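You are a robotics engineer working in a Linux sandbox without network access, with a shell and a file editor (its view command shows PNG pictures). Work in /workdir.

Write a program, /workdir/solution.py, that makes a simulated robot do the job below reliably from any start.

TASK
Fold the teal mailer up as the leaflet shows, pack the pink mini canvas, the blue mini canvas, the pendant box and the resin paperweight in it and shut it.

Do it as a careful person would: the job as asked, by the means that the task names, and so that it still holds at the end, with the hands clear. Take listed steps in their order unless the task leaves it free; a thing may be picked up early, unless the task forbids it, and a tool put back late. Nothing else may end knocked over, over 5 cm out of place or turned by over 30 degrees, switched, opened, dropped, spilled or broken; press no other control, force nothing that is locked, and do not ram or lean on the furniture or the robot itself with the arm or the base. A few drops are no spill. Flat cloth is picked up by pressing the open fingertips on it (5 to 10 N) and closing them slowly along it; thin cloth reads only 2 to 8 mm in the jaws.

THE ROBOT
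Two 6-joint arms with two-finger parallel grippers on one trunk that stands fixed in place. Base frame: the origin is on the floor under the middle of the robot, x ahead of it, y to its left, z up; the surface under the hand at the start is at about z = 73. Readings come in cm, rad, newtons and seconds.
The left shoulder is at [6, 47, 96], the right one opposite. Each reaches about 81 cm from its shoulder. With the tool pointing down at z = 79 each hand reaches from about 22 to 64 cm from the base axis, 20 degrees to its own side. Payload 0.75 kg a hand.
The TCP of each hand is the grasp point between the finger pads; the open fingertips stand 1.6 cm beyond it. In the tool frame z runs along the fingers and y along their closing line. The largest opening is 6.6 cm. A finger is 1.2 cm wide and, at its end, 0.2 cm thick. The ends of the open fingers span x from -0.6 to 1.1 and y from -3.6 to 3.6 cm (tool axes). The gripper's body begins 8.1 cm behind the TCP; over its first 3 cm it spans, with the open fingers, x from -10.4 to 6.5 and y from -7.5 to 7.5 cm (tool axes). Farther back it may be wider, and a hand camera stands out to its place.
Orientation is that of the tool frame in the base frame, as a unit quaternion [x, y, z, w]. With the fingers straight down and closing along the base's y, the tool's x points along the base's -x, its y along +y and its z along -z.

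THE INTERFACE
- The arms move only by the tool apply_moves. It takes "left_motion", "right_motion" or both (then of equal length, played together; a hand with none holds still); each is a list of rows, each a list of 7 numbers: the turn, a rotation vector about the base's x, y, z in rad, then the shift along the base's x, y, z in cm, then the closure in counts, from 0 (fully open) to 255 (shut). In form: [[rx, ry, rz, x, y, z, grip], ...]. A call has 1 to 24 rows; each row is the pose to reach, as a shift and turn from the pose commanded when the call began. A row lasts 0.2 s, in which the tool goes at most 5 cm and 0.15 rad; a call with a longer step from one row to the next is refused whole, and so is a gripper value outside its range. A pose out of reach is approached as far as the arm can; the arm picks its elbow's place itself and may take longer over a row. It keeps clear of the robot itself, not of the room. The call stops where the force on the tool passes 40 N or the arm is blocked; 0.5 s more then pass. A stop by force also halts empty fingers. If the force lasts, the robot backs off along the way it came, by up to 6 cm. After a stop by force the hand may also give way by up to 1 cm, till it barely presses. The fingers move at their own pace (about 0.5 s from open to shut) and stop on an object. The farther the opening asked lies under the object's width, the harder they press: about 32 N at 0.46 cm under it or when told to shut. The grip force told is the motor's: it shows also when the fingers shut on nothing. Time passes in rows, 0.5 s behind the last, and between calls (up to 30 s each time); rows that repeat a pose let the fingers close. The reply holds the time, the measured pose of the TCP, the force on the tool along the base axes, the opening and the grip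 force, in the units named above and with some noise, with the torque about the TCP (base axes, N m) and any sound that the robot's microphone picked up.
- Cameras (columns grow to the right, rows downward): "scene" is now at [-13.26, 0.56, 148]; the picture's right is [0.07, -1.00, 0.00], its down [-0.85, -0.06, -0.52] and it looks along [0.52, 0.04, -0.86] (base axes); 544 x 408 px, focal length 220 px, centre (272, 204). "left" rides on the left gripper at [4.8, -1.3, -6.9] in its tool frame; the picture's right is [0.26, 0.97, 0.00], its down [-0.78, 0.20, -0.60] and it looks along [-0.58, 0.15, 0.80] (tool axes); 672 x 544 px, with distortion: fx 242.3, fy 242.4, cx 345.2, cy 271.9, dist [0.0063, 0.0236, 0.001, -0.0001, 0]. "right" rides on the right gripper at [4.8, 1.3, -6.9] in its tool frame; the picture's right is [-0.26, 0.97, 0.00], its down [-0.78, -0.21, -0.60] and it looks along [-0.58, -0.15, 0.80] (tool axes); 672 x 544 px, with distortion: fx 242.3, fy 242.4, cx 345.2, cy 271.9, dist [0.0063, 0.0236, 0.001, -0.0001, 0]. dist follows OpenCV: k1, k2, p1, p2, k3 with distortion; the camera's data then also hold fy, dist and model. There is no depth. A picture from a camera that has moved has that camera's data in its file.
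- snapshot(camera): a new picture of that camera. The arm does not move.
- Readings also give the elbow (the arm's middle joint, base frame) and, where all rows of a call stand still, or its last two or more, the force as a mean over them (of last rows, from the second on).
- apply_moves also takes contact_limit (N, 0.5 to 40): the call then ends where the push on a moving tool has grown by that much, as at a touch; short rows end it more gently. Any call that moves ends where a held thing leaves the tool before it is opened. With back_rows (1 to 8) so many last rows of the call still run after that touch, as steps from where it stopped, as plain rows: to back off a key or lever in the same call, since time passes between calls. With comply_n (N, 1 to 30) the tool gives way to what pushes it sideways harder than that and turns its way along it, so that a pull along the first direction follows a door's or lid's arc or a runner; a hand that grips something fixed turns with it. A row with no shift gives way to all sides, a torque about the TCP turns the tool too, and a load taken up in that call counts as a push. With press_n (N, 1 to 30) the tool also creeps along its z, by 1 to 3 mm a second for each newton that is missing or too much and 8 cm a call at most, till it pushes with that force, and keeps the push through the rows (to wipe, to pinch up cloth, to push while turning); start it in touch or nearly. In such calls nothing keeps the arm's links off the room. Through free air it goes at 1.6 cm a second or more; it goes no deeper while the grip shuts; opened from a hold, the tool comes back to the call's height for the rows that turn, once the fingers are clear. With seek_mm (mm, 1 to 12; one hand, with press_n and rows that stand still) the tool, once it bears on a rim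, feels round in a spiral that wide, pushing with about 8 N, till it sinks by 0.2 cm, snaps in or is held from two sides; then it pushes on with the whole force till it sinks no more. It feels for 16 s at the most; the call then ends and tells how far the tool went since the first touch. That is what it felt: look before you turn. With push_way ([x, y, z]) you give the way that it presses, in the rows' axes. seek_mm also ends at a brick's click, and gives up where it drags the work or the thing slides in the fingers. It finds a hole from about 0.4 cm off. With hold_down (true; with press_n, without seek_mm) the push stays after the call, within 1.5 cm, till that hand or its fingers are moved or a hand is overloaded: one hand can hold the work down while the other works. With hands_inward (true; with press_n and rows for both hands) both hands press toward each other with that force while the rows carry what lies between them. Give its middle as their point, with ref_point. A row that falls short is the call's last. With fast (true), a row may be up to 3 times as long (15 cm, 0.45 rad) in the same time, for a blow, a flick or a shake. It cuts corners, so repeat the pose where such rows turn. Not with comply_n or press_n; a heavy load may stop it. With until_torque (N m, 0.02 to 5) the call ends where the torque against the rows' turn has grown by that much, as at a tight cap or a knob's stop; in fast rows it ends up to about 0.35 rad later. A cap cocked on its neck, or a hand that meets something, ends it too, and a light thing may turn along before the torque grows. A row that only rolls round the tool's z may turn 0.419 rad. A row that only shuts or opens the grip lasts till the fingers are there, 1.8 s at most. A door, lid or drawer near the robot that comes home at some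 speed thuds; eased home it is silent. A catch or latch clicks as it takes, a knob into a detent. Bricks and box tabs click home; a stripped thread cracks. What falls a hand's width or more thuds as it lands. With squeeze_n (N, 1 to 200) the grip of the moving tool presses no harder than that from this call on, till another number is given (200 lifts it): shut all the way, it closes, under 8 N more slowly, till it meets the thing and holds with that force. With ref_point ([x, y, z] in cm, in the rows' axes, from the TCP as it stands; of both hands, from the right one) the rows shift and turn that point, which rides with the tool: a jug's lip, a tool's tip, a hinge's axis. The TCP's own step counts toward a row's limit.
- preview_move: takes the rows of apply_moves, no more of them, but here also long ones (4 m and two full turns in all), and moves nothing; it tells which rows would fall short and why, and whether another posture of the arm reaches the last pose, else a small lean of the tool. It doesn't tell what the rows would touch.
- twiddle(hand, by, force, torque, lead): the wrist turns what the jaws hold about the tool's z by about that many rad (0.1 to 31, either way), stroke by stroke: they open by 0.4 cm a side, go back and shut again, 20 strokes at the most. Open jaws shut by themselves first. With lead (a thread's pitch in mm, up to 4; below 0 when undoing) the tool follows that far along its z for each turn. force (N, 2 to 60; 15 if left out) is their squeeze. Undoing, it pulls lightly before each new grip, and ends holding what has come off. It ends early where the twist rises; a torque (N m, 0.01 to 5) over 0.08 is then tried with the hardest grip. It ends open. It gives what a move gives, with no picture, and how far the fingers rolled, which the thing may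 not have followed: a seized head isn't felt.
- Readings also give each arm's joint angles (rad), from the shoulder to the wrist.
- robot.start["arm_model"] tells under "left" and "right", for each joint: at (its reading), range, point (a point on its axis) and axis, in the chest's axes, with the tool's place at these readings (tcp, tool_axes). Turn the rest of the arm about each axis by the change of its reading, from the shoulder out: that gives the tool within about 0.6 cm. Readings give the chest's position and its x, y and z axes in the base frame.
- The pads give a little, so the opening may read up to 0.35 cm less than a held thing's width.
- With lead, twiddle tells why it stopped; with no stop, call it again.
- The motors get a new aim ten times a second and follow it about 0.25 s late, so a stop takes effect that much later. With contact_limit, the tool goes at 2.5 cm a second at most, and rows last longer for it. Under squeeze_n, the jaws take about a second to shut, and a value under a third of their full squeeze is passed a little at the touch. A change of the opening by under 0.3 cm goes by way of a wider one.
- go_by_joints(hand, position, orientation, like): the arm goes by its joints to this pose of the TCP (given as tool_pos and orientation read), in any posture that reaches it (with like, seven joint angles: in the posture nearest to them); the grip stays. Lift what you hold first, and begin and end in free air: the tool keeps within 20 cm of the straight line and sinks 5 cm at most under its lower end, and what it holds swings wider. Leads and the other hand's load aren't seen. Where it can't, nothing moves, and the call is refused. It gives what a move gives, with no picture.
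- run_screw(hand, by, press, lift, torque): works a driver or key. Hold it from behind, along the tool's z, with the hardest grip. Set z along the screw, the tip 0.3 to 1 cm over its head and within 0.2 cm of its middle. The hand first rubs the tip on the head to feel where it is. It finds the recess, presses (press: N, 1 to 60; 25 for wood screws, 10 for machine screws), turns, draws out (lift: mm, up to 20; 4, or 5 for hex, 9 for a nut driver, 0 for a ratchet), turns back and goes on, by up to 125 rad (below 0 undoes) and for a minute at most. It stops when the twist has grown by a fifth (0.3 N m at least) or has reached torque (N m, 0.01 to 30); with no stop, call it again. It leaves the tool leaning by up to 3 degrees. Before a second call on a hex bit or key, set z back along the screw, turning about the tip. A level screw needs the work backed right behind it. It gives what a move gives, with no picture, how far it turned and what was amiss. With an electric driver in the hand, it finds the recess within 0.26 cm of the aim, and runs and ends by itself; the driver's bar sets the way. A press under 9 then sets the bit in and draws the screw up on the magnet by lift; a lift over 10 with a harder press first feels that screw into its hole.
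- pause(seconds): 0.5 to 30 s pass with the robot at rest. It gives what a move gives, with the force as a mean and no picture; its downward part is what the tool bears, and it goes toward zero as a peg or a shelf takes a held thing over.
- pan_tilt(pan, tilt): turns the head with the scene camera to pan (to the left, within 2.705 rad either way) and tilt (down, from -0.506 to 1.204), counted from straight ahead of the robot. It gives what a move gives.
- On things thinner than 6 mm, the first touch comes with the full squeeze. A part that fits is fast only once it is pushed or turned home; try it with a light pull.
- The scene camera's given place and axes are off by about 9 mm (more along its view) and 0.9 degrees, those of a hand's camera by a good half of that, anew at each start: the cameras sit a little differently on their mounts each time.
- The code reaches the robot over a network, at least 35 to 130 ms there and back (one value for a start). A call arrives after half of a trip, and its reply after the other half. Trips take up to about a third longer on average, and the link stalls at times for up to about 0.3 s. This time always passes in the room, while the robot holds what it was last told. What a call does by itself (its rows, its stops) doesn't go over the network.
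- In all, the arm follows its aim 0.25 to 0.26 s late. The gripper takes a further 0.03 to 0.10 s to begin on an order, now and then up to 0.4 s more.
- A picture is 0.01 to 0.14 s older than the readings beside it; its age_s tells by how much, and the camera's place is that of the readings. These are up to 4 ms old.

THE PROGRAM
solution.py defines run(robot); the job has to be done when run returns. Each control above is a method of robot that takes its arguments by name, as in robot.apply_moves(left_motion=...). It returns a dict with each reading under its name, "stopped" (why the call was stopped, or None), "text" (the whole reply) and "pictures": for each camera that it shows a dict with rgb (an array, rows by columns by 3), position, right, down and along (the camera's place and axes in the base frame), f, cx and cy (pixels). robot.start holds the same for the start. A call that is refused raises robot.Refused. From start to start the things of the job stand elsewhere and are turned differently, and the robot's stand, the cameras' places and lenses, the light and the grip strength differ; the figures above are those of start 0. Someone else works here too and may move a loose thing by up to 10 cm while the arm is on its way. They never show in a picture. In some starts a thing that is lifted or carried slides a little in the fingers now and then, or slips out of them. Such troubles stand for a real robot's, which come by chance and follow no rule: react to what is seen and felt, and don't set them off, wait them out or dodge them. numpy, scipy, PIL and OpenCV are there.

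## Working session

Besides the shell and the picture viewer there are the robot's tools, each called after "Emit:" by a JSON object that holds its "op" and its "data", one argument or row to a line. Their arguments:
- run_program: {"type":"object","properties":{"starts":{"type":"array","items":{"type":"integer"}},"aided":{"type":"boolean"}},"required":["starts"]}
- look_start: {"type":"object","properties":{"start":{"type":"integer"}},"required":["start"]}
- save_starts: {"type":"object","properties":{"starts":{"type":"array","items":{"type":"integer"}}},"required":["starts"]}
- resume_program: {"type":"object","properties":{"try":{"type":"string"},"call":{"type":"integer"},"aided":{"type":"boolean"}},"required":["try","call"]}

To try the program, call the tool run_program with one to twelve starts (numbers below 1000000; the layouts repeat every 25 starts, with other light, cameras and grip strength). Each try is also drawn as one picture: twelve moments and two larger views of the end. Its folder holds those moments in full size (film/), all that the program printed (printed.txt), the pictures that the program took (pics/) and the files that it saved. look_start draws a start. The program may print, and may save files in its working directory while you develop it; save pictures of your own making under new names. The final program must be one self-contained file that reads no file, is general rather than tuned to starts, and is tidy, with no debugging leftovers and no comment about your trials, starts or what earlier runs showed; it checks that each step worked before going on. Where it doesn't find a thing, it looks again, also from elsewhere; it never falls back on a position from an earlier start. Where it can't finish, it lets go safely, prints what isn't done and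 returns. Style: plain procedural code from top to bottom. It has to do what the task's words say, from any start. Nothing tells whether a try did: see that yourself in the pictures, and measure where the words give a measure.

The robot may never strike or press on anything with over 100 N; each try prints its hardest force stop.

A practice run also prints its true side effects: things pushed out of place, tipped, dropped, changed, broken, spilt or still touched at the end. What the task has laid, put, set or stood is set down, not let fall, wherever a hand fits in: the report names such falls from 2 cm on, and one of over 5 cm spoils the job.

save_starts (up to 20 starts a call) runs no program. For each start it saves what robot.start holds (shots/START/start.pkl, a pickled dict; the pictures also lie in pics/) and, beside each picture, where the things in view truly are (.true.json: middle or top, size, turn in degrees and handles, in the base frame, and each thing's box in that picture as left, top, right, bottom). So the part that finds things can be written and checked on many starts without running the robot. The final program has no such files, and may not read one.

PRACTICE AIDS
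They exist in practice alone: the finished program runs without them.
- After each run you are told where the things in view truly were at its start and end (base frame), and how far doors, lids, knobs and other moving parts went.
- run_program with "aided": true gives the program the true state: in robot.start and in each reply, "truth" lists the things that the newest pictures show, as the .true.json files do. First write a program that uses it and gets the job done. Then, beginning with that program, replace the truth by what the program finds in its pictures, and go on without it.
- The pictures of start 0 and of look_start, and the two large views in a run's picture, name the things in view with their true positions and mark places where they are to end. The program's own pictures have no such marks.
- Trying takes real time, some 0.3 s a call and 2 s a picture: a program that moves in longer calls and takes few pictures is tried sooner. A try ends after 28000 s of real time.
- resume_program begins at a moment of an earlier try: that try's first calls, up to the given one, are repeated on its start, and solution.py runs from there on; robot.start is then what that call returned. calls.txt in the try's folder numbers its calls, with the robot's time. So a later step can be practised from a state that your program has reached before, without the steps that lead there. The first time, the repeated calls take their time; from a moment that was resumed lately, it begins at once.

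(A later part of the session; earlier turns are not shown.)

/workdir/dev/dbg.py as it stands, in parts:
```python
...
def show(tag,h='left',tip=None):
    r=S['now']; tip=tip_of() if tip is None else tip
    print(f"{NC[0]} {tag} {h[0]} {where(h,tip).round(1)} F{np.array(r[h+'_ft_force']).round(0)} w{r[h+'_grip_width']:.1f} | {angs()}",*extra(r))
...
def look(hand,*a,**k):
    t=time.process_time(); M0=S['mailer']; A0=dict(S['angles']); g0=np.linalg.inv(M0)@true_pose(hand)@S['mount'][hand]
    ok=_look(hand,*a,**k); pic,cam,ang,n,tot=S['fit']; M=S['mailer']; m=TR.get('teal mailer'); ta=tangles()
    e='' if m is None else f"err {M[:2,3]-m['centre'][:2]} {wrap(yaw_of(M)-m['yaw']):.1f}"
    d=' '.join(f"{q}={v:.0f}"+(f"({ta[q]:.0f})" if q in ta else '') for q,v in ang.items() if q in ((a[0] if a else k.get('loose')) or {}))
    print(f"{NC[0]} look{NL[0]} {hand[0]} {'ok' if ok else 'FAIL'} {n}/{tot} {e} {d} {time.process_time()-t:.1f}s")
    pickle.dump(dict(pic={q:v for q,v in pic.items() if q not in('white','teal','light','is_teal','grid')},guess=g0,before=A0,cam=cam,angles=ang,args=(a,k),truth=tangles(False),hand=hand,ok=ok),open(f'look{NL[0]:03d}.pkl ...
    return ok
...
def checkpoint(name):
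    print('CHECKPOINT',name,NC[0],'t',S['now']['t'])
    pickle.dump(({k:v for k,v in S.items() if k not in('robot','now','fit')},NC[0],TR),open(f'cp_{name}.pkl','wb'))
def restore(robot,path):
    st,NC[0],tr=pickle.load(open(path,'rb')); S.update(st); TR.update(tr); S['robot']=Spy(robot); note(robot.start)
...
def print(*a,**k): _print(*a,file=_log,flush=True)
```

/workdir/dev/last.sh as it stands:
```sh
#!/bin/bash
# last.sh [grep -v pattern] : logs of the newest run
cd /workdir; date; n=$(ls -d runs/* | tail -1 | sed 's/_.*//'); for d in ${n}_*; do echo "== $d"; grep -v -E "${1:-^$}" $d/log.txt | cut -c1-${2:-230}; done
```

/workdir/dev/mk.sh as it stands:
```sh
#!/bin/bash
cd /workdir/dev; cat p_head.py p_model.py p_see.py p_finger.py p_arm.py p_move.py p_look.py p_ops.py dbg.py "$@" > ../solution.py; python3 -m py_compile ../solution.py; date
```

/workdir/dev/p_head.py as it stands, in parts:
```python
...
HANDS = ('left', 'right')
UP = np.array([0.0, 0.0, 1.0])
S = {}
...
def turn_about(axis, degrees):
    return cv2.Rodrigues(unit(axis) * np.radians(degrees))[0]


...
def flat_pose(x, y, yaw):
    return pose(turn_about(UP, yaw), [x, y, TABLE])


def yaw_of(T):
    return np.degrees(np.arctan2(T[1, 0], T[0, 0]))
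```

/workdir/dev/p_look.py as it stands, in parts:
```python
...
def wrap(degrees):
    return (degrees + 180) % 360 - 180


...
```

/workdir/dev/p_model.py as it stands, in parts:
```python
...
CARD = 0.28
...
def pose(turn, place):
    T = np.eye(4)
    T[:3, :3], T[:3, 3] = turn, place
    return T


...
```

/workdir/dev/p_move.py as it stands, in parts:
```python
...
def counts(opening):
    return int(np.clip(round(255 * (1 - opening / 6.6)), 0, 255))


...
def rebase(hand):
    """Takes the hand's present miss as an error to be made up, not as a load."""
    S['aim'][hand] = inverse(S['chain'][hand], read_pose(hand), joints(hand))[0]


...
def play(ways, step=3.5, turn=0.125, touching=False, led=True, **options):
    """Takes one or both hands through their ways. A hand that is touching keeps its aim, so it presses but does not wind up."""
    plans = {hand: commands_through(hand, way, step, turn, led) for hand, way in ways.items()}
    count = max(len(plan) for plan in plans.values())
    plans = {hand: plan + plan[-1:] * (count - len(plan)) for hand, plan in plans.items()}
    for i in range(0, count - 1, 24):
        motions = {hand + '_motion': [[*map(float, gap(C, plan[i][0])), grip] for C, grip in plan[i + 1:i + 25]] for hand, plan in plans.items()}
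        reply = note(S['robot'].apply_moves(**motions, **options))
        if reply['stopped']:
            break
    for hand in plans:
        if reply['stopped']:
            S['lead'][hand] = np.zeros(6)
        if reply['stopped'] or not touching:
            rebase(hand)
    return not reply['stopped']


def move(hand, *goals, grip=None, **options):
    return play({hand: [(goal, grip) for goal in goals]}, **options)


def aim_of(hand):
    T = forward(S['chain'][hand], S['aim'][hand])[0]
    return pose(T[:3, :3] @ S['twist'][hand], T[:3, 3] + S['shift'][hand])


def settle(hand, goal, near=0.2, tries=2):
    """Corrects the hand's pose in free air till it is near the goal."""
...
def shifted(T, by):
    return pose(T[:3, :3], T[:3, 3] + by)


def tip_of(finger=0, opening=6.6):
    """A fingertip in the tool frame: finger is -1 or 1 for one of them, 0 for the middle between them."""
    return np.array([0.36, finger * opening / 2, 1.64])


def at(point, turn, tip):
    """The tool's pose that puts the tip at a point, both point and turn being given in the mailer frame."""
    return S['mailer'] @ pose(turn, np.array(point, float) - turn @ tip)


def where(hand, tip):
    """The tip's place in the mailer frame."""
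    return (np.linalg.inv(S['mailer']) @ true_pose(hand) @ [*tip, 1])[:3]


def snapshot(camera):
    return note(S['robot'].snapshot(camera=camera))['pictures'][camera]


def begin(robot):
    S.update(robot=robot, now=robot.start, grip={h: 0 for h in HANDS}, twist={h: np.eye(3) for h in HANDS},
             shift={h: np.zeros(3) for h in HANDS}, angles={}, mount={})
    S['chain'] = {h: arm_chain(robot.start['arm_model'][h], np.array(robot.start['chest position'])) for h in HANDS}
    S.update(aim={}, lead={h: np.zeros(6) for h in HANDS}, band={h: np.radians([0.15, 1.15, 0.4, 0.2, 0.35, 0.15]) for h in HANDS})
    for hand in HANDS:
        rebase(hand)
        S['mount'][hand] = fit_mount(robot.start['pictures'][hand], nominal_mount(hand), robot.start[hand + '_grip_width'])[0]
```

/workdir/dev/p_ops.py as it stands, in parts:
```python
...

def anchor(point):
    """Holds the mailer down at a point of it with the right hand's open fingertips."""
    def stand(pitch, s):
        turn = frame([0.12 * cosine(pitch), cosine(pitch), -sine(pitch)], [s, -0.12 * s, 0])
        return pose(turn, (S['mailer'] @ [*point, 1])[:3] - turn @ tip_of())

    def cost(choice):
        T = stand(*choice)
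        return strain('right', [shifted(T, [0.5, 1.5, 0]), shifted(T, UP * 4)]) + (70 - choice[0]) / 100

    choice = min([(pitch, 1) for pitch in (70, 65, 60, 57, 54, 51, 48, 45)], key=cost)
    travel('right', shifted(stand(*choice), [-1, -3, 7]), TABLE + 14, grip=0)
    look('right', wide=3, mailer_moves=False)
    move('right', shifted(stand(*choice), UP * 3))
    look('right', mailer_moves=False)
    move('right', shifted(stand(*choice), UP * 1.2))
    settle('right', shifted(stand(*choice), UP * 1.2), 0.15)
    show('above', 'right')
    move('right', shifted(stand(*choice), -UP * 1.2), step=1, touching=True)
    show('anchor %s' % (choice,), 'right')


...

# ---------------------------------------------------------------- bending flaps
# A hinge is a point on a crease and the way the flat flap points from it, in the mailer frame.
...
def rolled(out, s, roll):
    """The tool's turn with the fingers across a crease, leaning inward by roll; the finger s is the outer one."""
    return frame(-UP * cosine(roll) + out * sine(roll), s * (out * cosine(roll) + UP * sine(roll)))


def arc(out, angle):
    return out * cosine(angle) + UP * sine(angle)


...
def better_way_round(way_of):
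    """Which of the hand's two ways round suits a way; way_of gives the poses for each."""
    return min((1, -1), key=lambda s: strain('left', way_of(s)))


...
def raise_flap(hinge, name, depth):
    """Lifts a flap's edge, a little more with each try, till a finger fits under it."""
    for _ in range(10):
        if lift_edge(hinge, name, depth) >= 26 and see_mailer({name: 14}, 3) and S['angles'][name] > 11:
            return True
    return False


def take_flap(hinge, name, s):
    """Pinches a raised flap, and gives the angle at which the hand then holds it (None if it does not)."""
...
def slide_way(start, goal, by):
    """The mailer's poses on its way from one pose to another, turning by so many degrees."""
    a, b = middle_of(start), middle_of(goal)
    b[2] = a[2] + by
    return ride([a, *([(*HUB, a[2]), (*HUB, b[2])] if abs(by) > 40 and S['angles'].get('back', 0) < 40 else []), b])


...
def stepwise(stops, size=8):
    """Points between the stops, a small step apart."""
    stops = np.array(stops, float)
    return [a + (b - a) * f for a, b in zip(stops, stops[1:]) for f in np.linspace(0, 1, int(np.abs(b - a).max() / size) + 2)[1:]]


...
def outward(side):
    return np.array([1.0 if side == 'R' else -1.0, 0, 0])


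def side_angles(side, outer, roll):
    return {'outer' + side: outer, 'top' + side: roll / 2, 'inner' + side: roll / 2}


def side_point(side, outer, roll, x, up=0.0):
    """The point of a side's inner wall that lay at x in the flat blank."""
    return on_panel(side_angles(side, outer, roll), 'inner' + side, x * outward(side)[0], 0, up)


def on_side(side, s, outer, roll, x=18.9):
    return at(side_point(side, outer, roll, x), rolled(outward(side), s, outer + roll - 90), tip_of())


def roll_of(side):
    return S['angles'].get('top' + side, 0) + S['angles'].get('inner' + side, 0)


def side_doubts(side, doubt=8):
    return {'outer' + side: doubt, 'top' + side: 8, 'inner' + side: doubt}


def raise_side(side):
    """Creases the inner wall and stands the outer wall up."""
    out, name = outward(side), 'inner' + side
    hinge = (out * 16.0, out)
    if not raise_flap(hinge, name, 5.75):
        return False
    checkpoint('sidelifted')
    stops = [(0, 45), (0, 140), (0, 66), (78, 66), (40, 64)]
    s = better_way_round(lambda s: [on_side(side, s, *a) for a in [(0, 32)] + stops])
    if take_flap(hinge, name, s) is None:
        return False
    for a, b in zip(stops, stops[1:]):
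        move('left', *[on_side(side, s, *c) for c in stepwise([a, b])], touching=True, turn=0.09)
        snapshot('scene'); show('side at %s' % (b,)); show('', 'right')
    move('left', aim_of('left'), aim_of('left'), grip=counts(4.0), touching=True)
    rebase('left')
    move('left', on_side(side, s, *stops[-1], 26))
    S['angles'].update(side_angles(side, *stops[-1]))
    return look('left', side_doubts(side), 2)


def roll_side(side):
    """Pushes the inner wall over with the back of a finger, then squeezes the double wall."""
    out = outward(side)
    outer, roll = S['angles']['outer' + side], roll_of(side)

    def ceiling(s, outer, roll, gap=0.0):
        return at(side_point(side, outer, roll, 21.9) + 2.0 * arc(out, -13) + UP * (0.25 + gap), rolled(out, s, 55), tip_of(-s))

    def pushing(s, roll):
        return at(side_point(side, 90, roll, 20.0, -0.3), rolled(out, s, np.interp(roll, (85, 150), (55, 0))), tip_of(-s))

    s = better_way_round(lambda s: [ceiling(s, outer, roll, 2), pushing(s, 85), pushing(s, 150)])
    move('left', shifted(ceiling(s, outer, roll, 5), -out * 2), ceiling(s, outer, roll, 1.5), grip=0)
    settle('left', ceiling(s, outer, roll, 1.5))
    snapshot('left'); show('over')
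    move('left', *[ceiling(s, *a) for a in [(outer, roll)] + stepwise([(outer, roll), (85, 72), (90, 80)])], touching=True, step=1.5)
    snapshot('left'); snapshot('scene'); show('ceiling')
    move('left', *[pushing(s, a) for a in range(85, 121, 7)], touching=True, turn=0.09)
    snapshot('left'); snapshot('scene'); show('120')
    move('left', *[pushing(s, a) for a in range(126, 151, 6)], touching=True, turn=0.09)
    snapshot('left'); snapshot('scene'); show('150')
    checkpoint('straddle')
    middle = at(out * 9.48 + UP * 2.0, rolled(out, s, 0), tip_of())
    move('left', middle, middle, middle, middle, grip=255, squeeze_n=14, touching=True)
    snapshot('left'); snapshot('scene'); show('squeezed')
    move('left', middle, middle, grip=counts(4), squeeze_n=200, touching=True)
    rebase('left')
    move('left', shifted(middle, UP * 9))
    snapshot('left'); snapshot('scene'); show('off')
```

```bash
cd /workdir; dev/last.sh '^$' 240
```

```text
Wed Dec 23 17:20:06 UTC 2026
== runs/038_start14
169 look0 l ok 130/230 err [-0.06  0.17] -1.2 front=57(56) 0.1s
173 taken l [-2.5 -7.7  2.6] F[20. -4.  1.] w0.2 | [38.8, 39.0, 73.2] y91 t0 back=56 bearL=66 bearR=70 fearL=67 fearR=64 front=58
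178 look1 l ok 97/180 err [0.35 0.83] -2.7 front=59(58) 0.1s
True
CHECKPOINT placed 178 t 271.2
180 look2 r ok 81/122 err [0.35 0.83] -2.7  0.1s
182 look3 r ok 70/118 err [0.35 0.83] -2.7  0.1s
183 above r [-20.7  -0.1   1.4] F[-10. -17.   6.] w6.6 | [37.3, 34.5, 73.2] y93 t0 back=56 bearL=66 fearL=67 fearR=64 front=58
184 anchor (51, 1) r [-20.   -0.3   0.6] F[-10. -16.  15.] w6.6 | [37.5, 35.0, 73.1] y93 t0 back=56 bearL=66 fearL=67 fearR=64 front=58
CHECKPOINT anchored 184 t 280.3
188 look4 l ok 66/105 err [-1.74  0.31] -4.6 innerR=-1(0) 0.1s
  STOP stopped in row 3 (left hand): the held thing left the tool; the commanded pose is now the measured one
201 rolled 26 l [17.9 -0.7  2.1] F[ 3. -1. -3.] w5.2 | [37.9, 35.1, 73.2] y93 t0 bearL=66 bearR=61 fearL=67 fearR=64 innerR=7 stopped in row 3 (left hand): the held thing left the tool; the commanded pose is now the 
205 look5 l ok 77/122 err [-2.37  0.41] -6.4 innerR=6(7) 0.2s
207 look6 l ok 62/115 err [-2.41  0.27] -6.4 innerR=6(7) 0.1s
221 rolled 42 l [15.9 -0.9  2.5] F[-2.  9. 20.] w5.2 | [37.8, 33.5, 73.2] y93 t0 bearL=66 bearR=61 fearL=67 fearR=64 innerR=51
225 look7 l ok 66/113 err [-1.93  0.06] -5.5 innerR=20(21) 0.2s
CHECKPOINT sidelifted 225 t 325.6
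228 look8 l ok 116/198 err [-2.7  -0.51] -4.7 innerR=16(21) 0.1s
233 taken l [17.8  0.1  2.2] F[3. 3. 5.] w0.2 | [37.6, 33.6, 73.3] y94 t1 bearL=66 bearR=60 fearL=67 fearR=64 innerR=33 outerR=5 topR=6
235 side at (0, 140) l [14.5  0.   2.5] F[-6. 10.  6.] w0.2 | [36.3, 33.1, 73.1] y96 t0 bearL=66 bearR=71 fearL=67 fearR=71 innerR=122 outerR=8 topR=13
235  r [-17.4  -3.6   0.7] F[ 1. -1.  1.] w6.6 | [36.3, 33.1, 73.1] y96 t0 bearL=66 bearR=71 fearL=67 fearR=71 innerR=122 outerR=8 topR=13
237 side at (0, 66) l [17.   0.2  2.6] F[-8. -4.  4.] w0.2 | [36.9, 33.1, 73.4] y94 t1 bearL=66 bearR=71 fearL=67 fearR=64 innerR=60 outerR=3 topR=2
237  r [-17.3  -3.6   0.8] F[0. 1. 0.] w6.6 | [36.9, 33.1, 73.4] y94 t1 bearL=66 bearR=71 fearL=67 fearR=64 innerR=60 outerR=3 topR=2
239 side at (78, 66) l [ 9.2 -0.1  7.9] F[-6.  8.  5.] w0.2 | [35.8, 31.1, 73.6] y96 t2 bearL=65 bearR=70 fearL=67 fearR=72 innerR=82 outerL=2 outerR=58 topR=6
239  r [-17.3  -3.6   0.8] F[ 1. -0.  0.] w6.6 | [35.8, 31.1, 73.6] y96 t2 bearL=65 bearR=70 fearL=67 fearR=72 innerR=82 outerL=2 outerR=58 topR=6
241 side at (40, 64) l [13.6 -0.3  7.1] F[10. -6. -6.] w0.2 | [36.2, 31.4, 74.6] y93 t6 bearL=65 bearR=70 fearL=67 fearR=64 innerL=2 innerR=78 outerL=2 outerR=18 topL=2 topR=3
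241  r [-17.3  -3.5   0.8] F[0. 1. 1.] w6.6 | [36.2, 31.4, 74.6] y93 t6 bearL=65 bearR=70 fearL=67 fearR=64 innerL=2 innerR=78 outerL=2 outerR=18 topL=2 topR=3
244 look9 l ok 80/151 err [-0.34  0.45] -3.8 innerR=34(62) outerR=19(19) topR=30(1) 0.1s
True
CHECKPOINT sideup 244 t 358.4
247 over l [20.2 -0.1 12.1] F[-8.  4.  3.] w6.6 | [36.1, 31.4, 73.2] y94 t0 bearL=65 bearR=70 fearL=67 fearR=64 innerR=62 outerR=19
250 ceiling l [ 7.8 -0.1  9.7] F[-7.  7.  5.] w6.6 | [36.1, 31.4, 73.2] y94 t0 bearL=65 bearR=70 fearL=67 fearR=64 innerR=62 outerR=19
253 120 l [ 8.7 -0.1  6.2] F[10. -6. -6.] w6.6 | [36.1, 31.4, 73.2] y94 t0 bearL=65 bearR=70 fearL=67 fearR=64 innerR=62 outerR=19
256 150 l [10.3  0.1  3. ] F[ 3. -2.  6.] w6.6 | [36.1, 31.4, 73.2] y94 t0 bearL=65 bearR=70 fearL=67 fearR=64 innerR=62 outerR=19
CHECKPOINT straddle 256 t 369.6
259 squeezed l [ 9.5 -0.   1.9] F[-9.  2.  4.] w3.6 | [36.1, 31.4, 73.2] y94 t0 bearL=65 bearR=70 fearL=67 fearR=64 innerR=62 outerR=19
263 off l [ 9.2 -0.  11.4] F[-1.  2. -9.] w4.0 | [36.1, 31.4, 73.2] y94 t0 bearL=65 bearR=70 fearL=67 fearR=64 innerR=62 outerR=19
```

```bash
cd /workdir/dev
python3 - <<'E'
s=open('p_move.py').read()
s=s.replace("""    for hand in plans:
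        if reply['stopped']:
            S['lead'][hand] = np.zeros(6)
        if reply['stopped'] or not touching:
            rebase(hand)
""","""    for hand in HANDS:
        if reply['stopped']:
            S['lead'][hand] = np.zeros(6)
        if reply['stopped'] or (hand in plans and not touching):
            rebase(hand)
""")
open('p_move.py','w').write(s)
s=open('p_ops.py').read()
s=s.replace("-UP * 1.2), step=1, touching=True)","-UP * 2.0), step=1, touching=True)")
a=s.index('def raise_side'); b=s.index('def roll_side')
s=s[:a]+'''def raise_side(side, goal, held_at):
    """Lifts the inner wall, slides the mailer to the right hand, and stands the outer wall up."""
    out, name = outward(side), 'inner' + side
    hinge = (out * 16.2, out)
    if not raise_flap(hinge, name, 5.55):
        return False
    checkpoint('sidelifted')
    stops = [(0, 45), (25, 25), (125, 22), (62, 22), (62, 90), (62, 42)]
    s = better_way_round(lambda s: [on_side(side, s, *a) for a in [(0, 32)] + stops])
    if take_flap(hinge, name, s) is None:
        return False
    grasp = np.linalg.inv(S['mailer']) @ on_side(side, s, 0, 45)
    move('left', *[M @ grasp for M in slide_way(S['mailer'], goal, wrap(yaw_of(goal) - yaw_of(S['mailer'])))], touching=True)
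    S['mailer'] = goal
    anchor(held_at)
    checkpoint('anchored')
    for a, b in zip(stops, stops[1:]):
        move('left', *[on_side(side, s, *c) for c in stepwise([a, b])], touching=True, turn=0.09)
        snapshot('scene'); show('side at %s' % (b,)); print('  r', where('right', tip_of()), S['now']['right_ft_force'])
    move('left', aim_of('left'), aim_of('left'), grip=counts(4.0), touching=True)
    rebase('left')
    move('left', on_side(side, s, *stops[-1], 26))
    S['angles'].update(side_angles(side, *stops[-1]))
    return look('left', side_doubts(side), 2)


'''+s[b:]
a=s.index("    def ceiling(s"); b=s.index("    snapshot('left'); snapshot('scene'); show('120')")
s=s[:a]+'''    def ceiling(s, outer, roll, gap=0.0):
        return at(side_point(side, outer, roll, 21.9) + 1.9 * arc(out, -28) + arc(out, 62) * (0.25 + gap), rolled(out, s, 40), tip_of(-s))

    def pushing(s, roll):
        return at(side_point(side, 90, roll, 20.0, -0.3), rolled(out, s, np.interp(roll, (85, 150), (40, 0))), tip_of(-s))

    s = better_way_round(lambda s: [ceiling(s, outer, roll, 2), pushing(s, 85), pushing(s, 150)])
    move('left', shifted(ceiling(s, outer, roll, 2), UP * 4 - out * 2), ceiling(s, outer, roll, 1.5), grip=0)
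    settle('left', ceiling(s, outer, roll, 1.5))
    snapshot('left'); show('over')
    move('left', *[ceiling(s, *a) for a in [(outer, roll)] + stepwise([(outer, roll), (85, roll + 10), (90, 62)])], touching=True, step=1.5)
    snapshot('left'); snapshot('scene'); show('ceiling')
    move('left', *[pushing(s, a) for a in range(71, 121, 7)], touching=True, turn=0.09)
'''+s[b:]
open('p_ops.py','w').write(s)
E
cat > i2.py <<'E'
def run(robot):
    restore(robot,'/workdir/runs/037_start14/cp_fearR.pkl')
    print(raise_side('R',flat_pose(38,35.3,90),(-20.8,0,CARD))); checkpoint('sideup')
    roll_side('R')
E
./mk.sh i2.py
```

```text
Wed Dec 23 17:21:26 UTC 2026
```

Emit:
{"op": "resume_program", "data": {
  "try": "037_start14",
  "call": 167,
  "aided": true
}}

```text
start 14: the program ran to its end; ended at 350 s after 70 calls; force stops 0; side effects: none; picture: runs/039_start14/film.png
truly, at the start (base frame, cm): teal mailer middle [38.6, 31.0, 73.1], turned -27.0 degrees; pink mini canvas middle [28.1, -7.0, 74.9], turned -15.0 degrees; teal mailer inside top [38.8, 31.3, 73.3], turned -27.0 degrees; blue mini canvas middle [36.0, -9.1, 74.9], turned -22.0 degrees; pendant box middle [31.6, 3.4, 75.0], turned -25.0 degrees; resin paperweight middle [39.5, 1.3, 75.0], turned -19.0 degrees; order board middle [33.8, -2.6, 73.5], turned -19.0 degrees; teal mailer left outer wall middle [27.3, 36.8, 73.1], turned to -0.0 degrees (shut 90.0, open 0.0); teal mailer back wall middle [42.6, 38.8, 73.1], turned to -0.0 degrees (shut 90.0, open 0.0); teal mailer front wall middle [34.6, 23.2, 73.1], turned to 0.0 degrees (shut 90.0, open 0.0); teal mailer left wall top middle [24.4, 38.3, 73.1], turned to -0.0 degrees (shut 90.0, open 0.0); teal mailer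 left back ear middle [31.8, 44.2, 73.1], turned to 0.0 degrees (shut 90.0, open 0.0); teal mailer left front ear middle [23.9, 28.8, 73.1], turned to -0.0 degrees (shut 90.0, open 0.0); teal mailer left inner wall middle [21.6, 39.7, 73.1], turned to 0.0 degrees (shut 90.0, open 0.0); teal mailer right outer wall middle [50.0, 25.2, 73.1], turned to -0.0 degrees (shut 90.0, open 0.0); teal mailer lid middle [46.6, 46.5, 73.1], turned to -0.0 degrees (shut 90.0, open 0.0)
truly, at the end (base frame, cm): teal mailer middle [38.4, 34.0, 73.1], turned 93.0 degrees; pink mini canvas middle [28.1, -7.0, 74.9], turned -15.0 degrees; teal mailer inside top [38.0, 34.0, 73.3], turned 93.0 degrees; blue mini canvas middle [36.0, -9.1, 74.9], turned -22.0 degrees; pendant box middle [31.6, 3.4, 75.0], turned -25.0 degrees; resin paperweight middle [39.5, 1.3, 75.0], turned -19.0 degrees; teal mailer left inner wall middle [39.6, 14.9, 73.2], turned to 0.0 degrees (shut 90.0, open 0.0); teal mailer left wall top middle [39.4, 18.0, 73.2], turned to -0.1 degrees (shut 90.0, open 0.0); teal mailer left outer wall middle [39.2, 21.3, 73.2], turned to 0.1 degrees (shut 90.0, open 0.0); teal mailer right inner wall middle [37.5, 50.2, 79.1], turned to 37.0 degrees (shut 90.0, open 0.0); teal mailer right front ear middle [43.3, 44.9, 76.8], turned to 64.0 degrees (shut 90.0, open 0.0); teal mailer left front ear middle [44.5, 23.8, 76.8], turned to 66.8 degrees (shut 90.0, open 0.0); teal mailer right wall top middle [37.5, 49.1, 76.2], turned to 7.1 degrees (shut 90.0, open 0.0); teal mailer right back ear middle [32.3, 44.0, 76.8], turned to 70.4 degrees (shut 90.0, open 0.0); teal mailer right outer wall middle [37.7, 46.3, 74.6], turned to 29.2 degrees (shut 90.0, open 0.0); teal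 mailer left back ear middle [33.5, 23.1, 76.8], turned to 65.3 degrees (shut 90.0, open 0.0)
truly, parts that move: teal mailer left outer wall turns from 90 (shut) to 0 (open) degrees: -0 at the start, -0 to 2.7 on the way, 0.1 at the end; teal mailer back wall turns from 90 (shut) to 0 (open) degrees: -0 at the start, -0 to 56.3 on the way, 54.4 at the end; teal mailer front wall turns from 90 (shut) to 0 (open) degrees: 0 at the start, 0 to 56.7 on the way, 56.1 at the end; teal mailer left wall top turns from 90 (shut) to 0 (open) degrees: -0 at the start, -0.1 to 0.5 on the way, -0.1 at the end; teal mailer left back ear turns from 90 (shut) to 0 (open) degrees: 0 at the start, 0 to 65.4 on the way, 65.3 at the end; teal mailer left front ear turns from 90 (shut) to 0 (open) degrees: -0 at the start, -0 to 67 on the way, 66.8 at the end; teal mailer left inner wall turns from 90 (shut) to 0 (open) degrees: 0 at the start, 0 to 0.1 on the way, 0 at the end; teal mailer right outer wall turns from 90 (shut) to 0 (open) degrees: -0 at the start, -0.2 to 75.7 on the way, 29.2 at the end
```

```bash
cd /workdir; dev/last.sh '^$' 200
```

```text
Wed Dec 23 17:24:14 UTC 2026
== runs/039_start14
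170 look0 l ok 64/112 err [-1.7   0.23] -4.6 innerR=-2(0) 0.1s
184 rolled 42 l [16.2 -0.7  2.3] F[-4.  9. 19.] w5.7 | [39.0, 38.1, 73.2] y92 t0 bearR=68 fearL=67 fearR=64 front=56 innerR=48 lid=-14 topR=4
188 look1 l ok 61/110 err [-1.54  0.08] -4.9 innerR=18(20) 0.1s
CHECKPOINT sidelifted 188 t 288.4
191 look2 l ok 144/202 err [-1.83 -0.32] -3.2 innerR=17(20) 0.1s
195 taken l [18.2 -0.   2.4] F[5. 6. 9.] w0.2 | [39.0, 36.8, 73.1] y94 t0 back=55 bearR=67 fearR=64 front=57 innerR=39 lid=-14 topR=5
198 look3 r ok 73/99 err [-2.1  0.5] -4.0  0.1s
200 look4 r ok 78/120 err [-2.1  0.5] -4.0  0.1s
203 above r [-20.6  -0.1   2.2] F[4. 4. 4.] w6.6 | [40.1, 34.8, 73.1] y94 t0 bearL=65 bearR=67 fearL=67 fearR=64 innerR=38 topR=6
204 anchor (51, 1) r [-19.5  -0.9   3.8] F[-14. -20.   6.] w6.6 | [40.1, 34.8, 73.1] y94 t0 bearL=65 bearR=67 fearL=67 fearR=64 innerR=38 topR=6
CHECKPOINT anchored 204 t 312.3
206 side at (25, 25) l [17.5  0.   5. ] F[ 9.  6. -8.] w0.2 | [39.9, 34.5, 73.8] y94 t3 bearL=65 bearR=67 fearL=67 fearR=64 innerR=34 outerL=3 outerR=6 topR=7
  r [-19.45  -0.9    3.9 ] [-13.2, -18.3, 5.6]
209 side at (125, 22) l [ 4.7 -0.8  7.8] F[-4. 10. 18.] w0.4 | [38.8, 32.8, 73.1] y96 t0 bearR=83 fearL=67 fearR=81 front=57 innerR=66 outerR=76 topR=20
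  r [-19.39  -0.91   3.89] [-8.0, -10.5, 4.3]
211 side at (62, 22) l [13.  -0.   8.5] F[-8. -1.  2.] w0.2 | [38.7, 33.3, 73.4] y93 t2 bearL=65 bearR=71 fearL=67 fearR=64 innerR=34 outerR=41 topR=9
  r [-19.38  -0.9    3.85] [-6.2, -10.0, 4.0]
213 side at (62, 90) l [10.3 -0.2  7.5] F[-8.  4. 10.] w0.2 | [38.0, 35.7, 73.1] y94 t0 bearR=71 fearL=67 fearR=69 front=55 innerR=80 outerR=53 topR=18
  r [-19.38  -0.86   3.78] [-5.2, -7.6, 3.8]
215 side at (62, 42) l [12.2 -0.1  8.6] F[12. -2. -4.] w0.2 | [38.4, 34.0, 73.3] y94 t1 bearL=65 bearR=70 fearL=67 fearR=64 innerR=51 outerR=43 topR=11
  r [-19.38  -0.85   3.73] [-4.0, -6.1, 3.7]
218 look5 l ok 78/155 err [-0.32  0.52] -3.8 innerR=25(40) outerR=38(35) topR=20(8) 0.1s
True
CHECKPOINT sideup 218 t 334.5
221 over l [20.4 -0.  12.7] F[ 7. -3. -6.] w6.6 | [38.4, 34.0, 73.1] y93 t0 bearL=65 bearR=70 fearL=67 fearR=64 innerR=40 outerR=35 topR=8
224 ceiling l [ 9.  -0.2 10.4] F[-9.  7.  2.] w6.6 | [38.4, 34.0, 73.1] y93 t0 bearL=65 bearR=70 fearL=67 fearR=64 innerR=40 outerR=35 topR=8
227 120 l [ 9.  -0.1  5.9] F[11. -5. -5.] w6.6 | [38.4, 34.0, 73.1] y93 t0 bearR=70 fearL=67 fearR=64 front=56 innerR=40 outerR=35 topR=8
230 150 l [10.3  0.1  3.1] F[ 2. -0.  6.] w6.6 | [38.4, 34.0, 73.1] y93 t0 bearL=65 bearR=70 fearL=67 fearR=64 innerR=37 outerR=30 topR=7
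CHECKPOINT straddle 230 t 345.3
233 squeezed l [9.4 0.1 2. ] F[-4.  1.  4.] w3.5 | [38.4, 34.0, 73.1] y93 t0 bearR=70 fearL=67 fearR=64 front=56 innerR=37 outerR=29 topR=7
237 off l [ 9.4 -0.2 11. ] F[-1. -1. -8.] w4.0 | [38.4, 34.0, 73.1] y93 t0 bearL=65 bearR=70 fearL=67 fearR=64 innerR=37 outerR=29 topR=7
```

```bash
cd /workdir/dev
python3 - <<'E'
s=open('p_ops.py').read()
a=s.index('def anchor('); b=s.index('# ---------------------------------------------------------------- bending flaps')
s=s[:a]+s[b:]
a=s.index('def raise_side'); b=s.index('def roll_side')
s=s[:a]+'''def raise_side(side, foot):
    """Takes the inner wall, tips the mailer up on its other end and lets it buckle at the outer wall's crease."""
    out, name = outward(side), 'inner' + side
    hinge = (out * 16.2, out)

    def tipped(s, slope, outer, roll, shove):
        turn = turn_about(np.cross(out, UP), slope)
        tip = pose(turn, turn @ out * foot - out * (foot + shove))
        return S['mailer'] @ tip @ np.linalg.inv(S['mailer']) @ on_side(side, s, outer, roll)

    stops = [(0, 0, 45, 0), (20, 0, 22, 0), (55, 0, 22, 0), (55, 25, 30, 0.4), (35, 55, 30, 0.8), (10, 80, 30, 1.2), (0, 100, 30, 1.2), (0, 130, 30, 1.2), (0, 66, 22, 1.2)]
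    s = better_way_round(lambda s: [on_side(side, s, 0, 32)] + [tipped(s, *a) for a in stops])
    if take_flap(hinge, name, s) is None:
        return False
    for a, b in zip(stops, stops[1:]):
        move('left', *[tipped(s, *c) for c in stepwise([a, b])], touching=True, turn=0.09)
        snapshot('scene'); show('side at %s' % (b,))
    S['mailer'] = shifted(S['mailer'], S['mailer'][:3, :3] @ out * -1.2)
    move('left', aim_of('left'), aim_of('left'), grip=counts(4.0), touching=True)
    rebase('left')
    move('left', on_side(side, s, 66, 22, 25))
    S['angles'].update(side_angles(side, 66, 22))
    return look('left', side_doubts(side), 2)


'''+s[b:]
s=s.replace("1.9 * arc(out, -28) + arc(out, 62) * (0.25 + gap), rolled(out, s, 40)","1.9 * arc(out, -23) + arc(out, 67) * (0.25 + gap), rolled(out, s, 45)")
s=s.replace("(85, 150), (40, 0)","(85, 150), (45, 0)")
s=s.replace("""    move('left', *[ceiling(s, *a) for a in [(outer, roll)] + stepwise([(outer, roll), (85, roll + 10), (90, 62)])], touching=True, step=1.5)
    snapshot('left'); snapshot('scene'); show('ceiling')
    move('left', *[pushing(s, a) for a in range(71, 121, 7)], touching=True, turn=0.09)
""","""    move('left', *[ceiling(s, *a) for a in [(outer, roll)] + stepwise([(outer, roll), (max(outer + 5, 70), 50)])], touching=True, step=1.5)
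    snapshot('left'); snapshot('scene'); show('ceiling')
    move('left', *[ceiling(s, *a) for a in stepwise([(max(outer + 5, 70), 50), (82, 72)])], touching=True, step=1.5)
    snapshot('left'); snapshot('scene'); show('ceiling')
    move('left', *[pushing(s, a) for a in range(78, 121, 7)], touching=True, turn=0.09)
""")
open('p_ops.py','w').write(s)
E
cat > i2.py <<'E'
def run(robot):
    restore(robot,'/workdir/runs/039_start14/cp_sidelifted.pkl')
    print(raise_side('R',22)); checkpoint('sideup')
    roll_side('R')
E
./mk.sh i2.py
```

```text
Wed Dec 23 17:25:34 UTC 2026
```

Emit:
{"op": "resume_program", "data": {
  "try": "039_start14",
  "call": 188,
  "aided": true
}}

```text
start 14: the program ran to its end; ended at 338 s after 47 calls; force stops 0; side effects: none; picture: runs/040_start14/film.png
truly, at the start (base frame, cm): teal mailer middle [38.6, 31.0, 73.1], turned -27.0 degrees; pink mini canvas middle [28.1, -7.0, 74.9], turned -15.0 degrees; teal mailer inside top [38.8, 31.3, 73.3], turned -27.0 degrees; blue mini canvas middle [36.0, -9.1, 74.9], turned -22.0 degrees; pendant box middle [31.6, 3.4, 75.0], turned -25.0 degrees; resin paperweight middle [39.5, 1.3, 75.0], turned -19.0 degrees; order board middle [33.8, -2.6, 73.5], turned -19.0 degrees; teal mailer left outer wall middle [27.3, 36.8, 73.1], turned to -0.0 degrees (shut 90.0, open 0.0); teal mailer back wall middle [42.6, 38.8, 73.1], turned to -0.0 degrees (shut 90.0, open 0.0); teal mailer front wall middle [34.6, 23.2, 73.1], turned to 0.0 degrees (shut 90.0, open 0.0); teal mailer left wall top middle [24.4, 38.3, 73.1], turned to -0.0 degrees (shut 90.0, open 0.0); teal mailer left back ear middle [31.8, 44.2, 73.1], turned to 0.0 degrees (shut 90.0, open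 0.0); teal mailer left front ear middle [23.9, 28.8, 73.1], turned to -0.0 degrees (shut 90.0, open 0.0); teal mailer left inner wall middle [21.6, 39.7, 73.1], turned to 0.0 degrees (shut 90.0, open 0.0); teal mailer right outer wall middle [50.0, 25.2, 73.1], turned to -0.0 degrees (shut 90.0, open 0.0); teal mailer lid middle [46.6, 46.5, 73.1], turned to -0.0 degrees (shut 90.0, open 0.0)
truly, at the end (base frame, cm): teal mailer middle [37.8, 34.3, 73.1], turned 94.0 degrees; pink mini canvas middle [28.1, -7.0, 74.9], turned -15.0 degrees; teal mailer inside top [37.4, 34.3, 73.3], turned 94.0 degrees; blue mini canvas middle [36.0, -9.1, 74.9], turned -22.0 degrees; pendant box middle [31.6, 3.4, 75.0], turned -25.0 degrees; resin paperweight middle [39.5, 1.3, 75.0], turned -19.0 degrees; teal mailer right inner wall middle [36.8, 50.8, 79.0], turned to 37.8 degrees (shut 90.0, open 0.0); teal mailer right back ear middle [31.7, 44.3, 76.8], turned to 70.5 degrees (shut 90.0, open 0.0); teal mailer right front ear middle [42.6, 45.2, 76.8], turned to 64.1 degrees (shut 90.0, open 0.0); teal mailer right wall top middle [36.9, 49.4, 76.2], turned to 0.9 degrees (shut 90.0, open 0.0); teal mailer right outer wall middle [37.0, 46.6, 74.6], turned to 29.7 degrees (shut 90.0, open 0.0); teal mailer right lid wing middle [23.5, 44.3, 81.7], turned to 0.5 degrees (shut 90.0, open 0.0); teal mailer front wall middle [45.3, 34.8, 75.6], turned to 56.9 degrees (shut 90.0, open 0.0); teal mailer back wall middle [30.2, 33.8, 75.5], turned to 54.4 degrees (shut 90.0, open 0.0); teal mailer lid middle [24.2, 33.4, 81.6], turned to -13.6 degrees (shut 90.0, open 0.0); teal mailer tuck flap middle [17.9, 33.1, 87.0], turned to -1.0 degrees (shut 90.0, open 0.0)
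truly, parts that move: teal mailer left outer wall turns from 90 (shut) to 0 (open) degrees: -0 at the start, -0 to -0 on the way, -0 at the end; teal mailer back wall turns from 90 (shut) to 0 (open) degrees: -0 at the start, -0 to 56.3 on the way, 54.4 at the end; teal mailer front wall turns from 90 (shut) to 0 (open) degrees: 0 at the start, 0 to 56.9 on the way, 56.9 at the end; teal mailer left wall top turns from 90 (shut) to 0 (open) degrees: -0 at the start, -0 to -0 on the way, -0 at the end; teal mailer left back ear turns from 90 (shut) to 0 (open) degrees: 0 at the start, 0 to 65.3 on the way, 65.3 at the end; teal mailer left front ear turns from 90 (shut) to 0 (open) degrees: -0 at the start, -0 to 67 on the way, 66.8 at the end; teal mailer left inner wall turns from 90 (shut) to 0 (open) degrees: 0 at the start, 0 to 0 on the way, 0 at the end; teal mailer right outer wall turns from 90 (shut) to 0 (open) degrees: -0 at the start, -0.2 to 86 on the way, 29.7 at the end
```

```bash
cd /workdir; dev/last.sh '^$' 200
```

```text
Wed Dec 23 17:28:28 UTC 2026
== runs/040_start14
191 look0 l ok 146/202 err [-1.79 -0.3 ] -3.1 innerR=17(20) 0.1s
195 taken l [18.2 -0.1  2.4] F[3. 5. 8.] w0.2 | [39.1, 36.9, 73.1] y94 t0 back=55 bearR=67 fearR=64 front=57 innerR=38 lid=-14 topR=6
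197 side at (20, 0, 22, 0) l [15.6 -0.2 15.1] F[-1. -1. -8.] w0.2 | [38.9, 35.3, 80.1] y93 t21 back=55 bearR=67 fearR=64 front=57 innerR=18 lid=-14 outerR=2
199 side at (55, 0, 22, 0) l [ 0.6 -0.5 33.9] F[-10.   2.  -8.] w0.2 | [37.1, 27.2, 90.3] y89 t53 back=55 bearR=67 fearR=64 front=57 innerR=21 lid=-14 outerR=2
201 side at (55, 25, 30, 0.4) l [-4.  -0.6 34.8] F[-10.   9.  -7.] w0.2 | [36.7, 26.6, 90.0] y88 t56 back=55 bearR=67 fearR=64 front=57 innerR=38 lid=-14 outerR=9 topR=8
203 side at (35, 55, 30, 0.8) l [ 1.8 -0.4 27.3] F[ 1. -2.  6.] w0.2 | [36.6, 30.5, 84.5] y90 t42 back=55 bearR=67 fearR=64 front=57 innerR=50 lid=-14 outerR=16 topR=13
205 side at (10, 80, 30, 1.2) l [ 7.  -0.3 14.3] F[ 1. -1.  6.] w0.2 | [36.9, 33.4, 76.0] y92 t13 back=55 bearR=67 fearR=64 front=57 innerR=51 lid=-14 outerR=45 topR=13
207 side at (0, 100, 30, 1.2) l [ 6.2 -0.3  8.7] F[-10.   9.   9.] w0.2 | [37.3, 33.4, 73.1] y94 t0 back=55 bearR=71 fearL=67 fearR=70 front=57 innerR=61 lid=-14 outerR=59 topR=14
209 side at (0, 130, 30, 1.2) l [ 2.2 -0.7  7.3] F[-4.  5. 25.] w0.3 | [37.3, 33.4, 73.1] y94 t0 back=54 bearR=95 fearL=67 fearR=87 front=57 innerR=78 lid=-14 outerR=86 topR=9
211 side at (0, 66, 22, 1.2) l [11.3 -0.1  8.9] F[-9. -1.  3.] w0.2 | [37.8, 34.3, 73.3] y94 t1 back=54 bearR=71 fearR=64 front=57 innerR=40 lid=-14 outerR=47 topR=2
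214 look1 l ok 127/190 err [-0.76  0.25] -4.3 innerR=16(39) outerR=45(40) topR=15(1) 0.1s
True
CHECKPOINT sideup 214 t 321.1
216 over l [20.3  0.  13.5] F[-9.  1.  3.] w6.6 | [37.8, 34.3, 73.1] y94 t0 bearR=70 fearR=64 front=57 innerR=39 lid=-14 outerR=40
219 ceiling l [13.2  0.1 12.8] F[-9.  7.  2.] w6.6 | [37.8, 34.3, 73.1] y94 t0 back=54 bearR=70 fearR=64 front=57 innerR=39 lid=-14 outerR=40
222 ceiling l [ 9.6  0.2 10.6] F[-8.  6.  4.] w6.6 | [37.8, 34.3, 73.1] y94 t0 back=54 bearR=70 fearR=64 front=57 innerR=39 lid=-14 outerR=40
225 120 l [ 8.9 -0.1  5.9] F[ 9. -6. -6.] w6.6 | [37.8, 34.3, 73.1] y94 t0 back=54 bearR=70 fearL=67 fearR=64 front=57 innerR=39 lid=-14 outerR=40
228 150 l [10.4  0.3  2.8] F[ 2. -0.  6.] w6.6 | [37.8, 34.3, 73.1] y94 t0 back=54 bearR=70 fearL=67 fearR=64 front=57 innerR=38 lid=-14 outerR=31
CHECKPOINT straddle 228 t 331.7
231 squeezed l [9.5 0.2 1.8] F[-10.   1.   4.] w2.6 | [37.8, 34.3, 73.1] y94 t0 back=54 bearR=70 fearL=67 fearR=64 front=57 innerR=38 lid=-14 outerR=30
235 off l [ 9.4  0.2 11.1] F[-0. -0. -8.] w4.0 | [37.8, 34.3, 73.1] y94 t0 back=54 bearR=70 fearR=64 front=57 innerR=38 lid=-14 outerR=30
```

```bash
cd /workdir/dev
python3 - <<'E'
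s=open('p_ops.py').read()
a=s.index('def roll_side')
s=s[:a]+'''def roll_side(side):
    """Pushes the inner wall over with the back of a finger, then squeezes the double wall."""
    out = outward(side)
    edge = side_point(side, S['angles']['outer' + side], roll_of(side), 21.9)

    def over(s, edge, gap=0.0):
        return at(edge + 2.1 * arc(out, -23) + arc(out, 67) * (0.2 + gap), rolled(out, s, 45), tip_of(-s))

    def pushing(s, lean):
        return at(side_point(side, 90, 97, 20.2, -0.3), rolled(out, s, lean), tip_of(-s))

    def astride(s, roll):
        inner = side_point(side, 90, roll, 20.2, -0.2)
        outer = out * 10.15 + UP * min(inner[2], 4.0)
        lean = np.degrees(np.arctan2((outer - inner)[2], (outer - inner) @ out))
        return at((inner + outer) / 2, rolled(out, s, lean), tip_of()), counts(np.linalg.norm(outer - inner))

    s = better_way_round(lambda s: [over(s, edge, 2), pushing(s, 45), pushing(s, -20)])
    move('left', shifted(over(s, edge, 2), UP * 4 - out * 2), over(s, edge, 1.5), grip=0)
    settle('left', over(s, edge, 1.5))
    snapshot('left'); show('over')
    move('left', over(s, edge, -0.4), over(s, out * 9.3 + UP * min(edge[2] - 1, 9.0)), touching=True, step=1.5)
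    snapshot('left'); snapshot('scene'); show('ceiling')
    move('left', over(s, out * 4.8 + UP * 7.2), pushing(s, 40), touching=True, step=1.5)
    snapshot('left'); snapshot('scene'); show('ceiling')
    move('left', *[pushing(s, a) for a in range(34, -21, -6)], touching=True)
    snapshot('left'); snapshot('scene'); show('rolled')
    checkpoint('straddle')
    for rolls in ((100, 100, 112, 122, 130), (138, 146, 154), (162, 170, 178)):
        play({'left': [astride(s, a) for a in rolls]}, touching=True, squeeze_n=14, step=0.7, turn=0.06)
        snapshot('left'); snapshot('scene'); show('%d' % rolls[-1])
    middle = astride(s, 180)[0]
    move('left', middle, middle, middle, grip=255, squeeze_n=20, touching=True)
    snapshot('left'); snapshot('scene'); show('squeezed')
    checkpoint('squeezed')
    move('left', middle, middle, grip=counts(4), squeeze_n=200, touching=True)
    rebase('left')
    move('left', shifted(middle, UP * 9))
    snapshot('left'); snapshot('scene'); show('off')
'''
open('p_ops.py','w').write(s)
E
cat > i2.py <<'E'
def run(robot):
    restore(robot,'/workdir/runs/040_start14/cp_sideup.pkl')
    roll_side('R')
E
./mk.sh i2.py
```

```text
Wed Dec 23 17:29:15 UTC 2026
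```

Emit:
{"op": "resume_program", "data": {
  "try": "040_start14",
  "call": 214,
  "aided": true
}}

```text
start 14: the program ran to its end; ended at 340 s after 27 calls; force stops 4, the hardest at 56 N; side effects: none; picture: runs/041_start14/film.png
truly, at the start (base frame, cm): teal mailer middle [38.6, 31.0, 73.1], turned -27.0 degrees; pink mini canvas middle [28.1, -7.0, 74.9], turned -15.0 degrees; teal mailer inside top [38.8, 31.3, 73.3], turned -27.0 degrees; blue mini canvas middle [36.0, -9.1, 74.9], turned -22.0 degrees; pendant box middle [31.6, 3.4, 75.0], turned -25.0 degrees; resin paperweight middle [39.5, 1.3, 75.0], turned -19.0 degrees; order board middle [33.8, -2.6, 73.5], turned -19.0 degrees; teal mailer left outer wall middle [27.3, 36.8, 73.1], turned to -0.0 degrees (shut 90.0, open 0.0); teal mailer back wall middle [42.6, 38.8, 73.1], turned to -0.0 degrees (shut 90.0, open 0.0); teal mailer front wall middle [34.6, 23.2, 73.1], turned to 0.0 degrees (shut 90.0, open 0.0); teal mailer left wall top middle [24.4, 38.3, 73.1], turned to -0.0 degrees (shut 90.0, open 0.0); teal mailer left back ear middle [31.8, 44.2, 73.1], turned to 0.0 degrees (shut 90.0, open 0.0); teal mailer left front ear middle [23.9, 28.8, 73.1], turned to -0.0 degrees (shut 90.0, open 0.0); teal mailer left inner wall middle [21.6, 39.7, 73.1], turned to 0.0 degrees (shut 90.0, open 0.0); teal mailer right outer wall middle [50.0, 25.2, 73.1], turned to -0.0 degrees (shut 90.0, open 0.0); teal mailer lid middle [46.6, 46.5, 73.1], turned to -0.0 degrees (shut 90.0, open 0.0)
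truly, at the end (base frame, cm): teal mailer middle [38.3, 34.3, 73.1], turned 96.0 degrees; pink mini canvas middle [28.1, -7.0, 74.9], turned -15.0 degrees; teal mailer inside top [37.9, 34.3, 73.3], turned 96.0 degrees; blue mini canvas middle [36.0, -9.1, 74.9], turned -22.0 degrees; pendant box middle [31.6, 3.4, 75.0], turned -25.0 degrees; resin paperweight middle [39.5, 1.3, 75.0], turned -19.0 degrees; teal mailer right inner wall middle [37.1, 46.5, 81.3], turned to 47.8 degrees (shut 90.0, open 0.0); teal mailer right front ear middle [42.1, 45.1, 76.7], turned to 72.1 degrees (shut 90.0, open 0.0); teal mailer right outer wall middle [37.2, 45.7, 75.6], turned to 57.2 degrees (shut 90.0, open 0.0); teal mailer right back ear middle [32.3, 44.1, 76.8], turned to 71.0 degrees (shut 90.0, open 0.0); teal mailer right lid wing middle [24.8, 43.9, 82.7], turned to 0.4 degrees (shut 90.0, open 0.0); teal mailer front wall middle [45.4, 35.1, 75.7], turned to 64.3 degrees (shut 90.0, open 0.0); teal mailer back wall middle [31.1, 33.6, 75.7], turned to 62.2 degrees (shut 90.0, open 0.0); teal mailer lid middle [26.0, 33.1, 82.6], turned to -13.5 degrees (shut 90.0, open 0.0); teal mailer tuck flap middle [20.5, 32.5, 88.8], turned to -1.0 degrees (shut 90.0, open 0.0); teal mailer left front ear middle [44.3, 24.4, 76.7], turned to 66.6 degrees (shut 90.0, open 0.0)
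truly, parts that move: teal mailer left outer wall turns from 90 (shut) to 0 (open) degrees: -0 at the start, -0 to -0 on the way, -0 at the end; teal mailer back wall turns from 90 (shut) to 0 (open) degrees: -0 at the start, -0 to 65.2 on the way, 62.2 at the end; teal mailer front wall turns from 90 (shut) to 0 (open) degrees: 0 at the start, 0 to 65.1 on the way, 64.3 at the end; teal mailer left wall top turns from 90 (shut) to 0 (open) degrees: -0 at the start, -0 to -0 on the way, -0 at the end; teal mailer left back ear turns from 90 (shut) to 0 (open) degrees: 0 at the start, 0 to 65.3 on the way, 65.3 at the end; teal mailer left front ear turns from 90 (shut) to 0 (open) degrees: -0 at the start, -0 to 66.8 on the way, 66.6 at the end; teal mailer left inner wall turns from 90 (shut) to 0 (open) degrees: 0 at the start, 0 to 0 on the way, 0 at the end; teal mailer right outer wall turns from 90 (shut) to 0 (open) degrees: -0 at the start, -0.1 to 103.4 on the way, 57.2 at the end
```

```bash
cd /workdir; dev/last.sh '^$' 200; ls runs/041*/pics | head -60 | tr '\n' ' '
```

```text
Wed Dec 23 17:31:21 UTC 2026
== runs/041_start14
216 over l [20.4  0.1 13.4] F[-10.   1.   3.] w6.6 | [37.8, 34.3, 73.1] y94 t0 bearR=70 fearR=64 front=57 innerR=39 lid=-14 outerR=40
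219 ceiling l [13.8 -0.  10.8] F[-7.  6.  5.] w6.6 | [37.6, 33.3, 73.1] y95 t0 back=54 bearR=70 fearL=67 front=57 innerR=80 lid=-14 outerR=41
222 ceiling l [ 8.  -0.4  9.1] F[ 4. -6.  8.] w6.5 | [37.6, 33.3, 73.1] y95 t0 back=54 bearR=108 fearL=67 fearR=107 front=55 innerR=88 lid=-14 outerR=83 topR=9
225 rolled l [ 8.3 -0.1  5.1] F[-1. -2.  9.] w6.6 | [38.3, 33.5, 73.1] y94 t0 back=57 bearR=107 fearL=67 fearR=104 front=57 innerR=84 lid=-14 outerR=90 topR=8
CHECKPOINT straddle 225 t 330.2
228 130 l [ 7.4 -0.9  5.4] F[-14.  -3.  34.] w4.2 | [38.3, 35.1, 73.1] y95 t0 back=63 bearR=124 fearL=67 fearR=120 front=63 innerR=78 lid=-14 outerR=103 topR=14
  STOP stopped in row 2 (left hand): the force on the tool passed its limit at 48 N (the readings are from after the 
231 154 l [ 7.5 -0.9  5.5] F[-5.  2.  4.] w5.2 | [38.4, 34.8, 73.1] y94 t0 back=63 bearR=122 fearL=67 fearR=119 front=63 innerR=81 lid=-14 outerR=102 topR=12 stopped in row 2 (left hand): the force on
  STOP stopped in row 5 (left hand): the force on the tool passed its limit at 43 N (the readings are from after the 
234 178 l [ 7.4 -1.   5.5] F[-4.  4.  6.] w3.8 | [38.5, 35.2, 73.1] y95 t0 back=63 bearR=121 fearL=67 fearR=120 front=63 innerR=82 lid=-14 outerR=101 topR=11 stopped in row 5 (left hand): the force on
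  STOP stopped in row 3 (left hand): the force on the tool passed its limit at 51 N (the readings are from after the 
237 squeezed l [ 7.7 -1.1  5.3] F[ 1. -1.  4.] w4.6 | [38.6, 35.4, 73.1] y96 t0 back=64 bearR=123 fearL=67 fearR=121 front=64 innerR=78 lid=-14 outerR=102 topR=16 stopped in row 3 (left hand): the for
CHECKPOINT squeezed 237 t 337.0
  STOP stopped in row 3 (left hand): the force on the tool passed its limit at 56 N (the readings are from after the 
241 off l [ 9.7 -0.1 11.1] F[-0. -0. -8.] w4.1 | [38.3, 34.3, 73.1] y96 t0 back=62 bearR=71 fearL=67 fearR=72 front=64 innerR=48 lid=-14 outerR=57
254_left.json 254_left.png 256_left.json 256_left.png 258_left.json 258_left.png 259_scene.json 259_scene.png 261_left.json 261_left.png 262_scene.json 262_scene.png 264_left.json 264_left.png 265_scene.json 265_scene.png 267_left.json 267_left.png 268_scene.json 268_scene.png 270_left.json 270_left.png 271_scene.json 271_scene.png 273_left.json 273_left.png 274_scene.json 274_scene.png 276_left.json 276_left.png 277_scene.json 277_scene.png 280_left.json 280_left.png 281_scene.json 281_scene.png 
```

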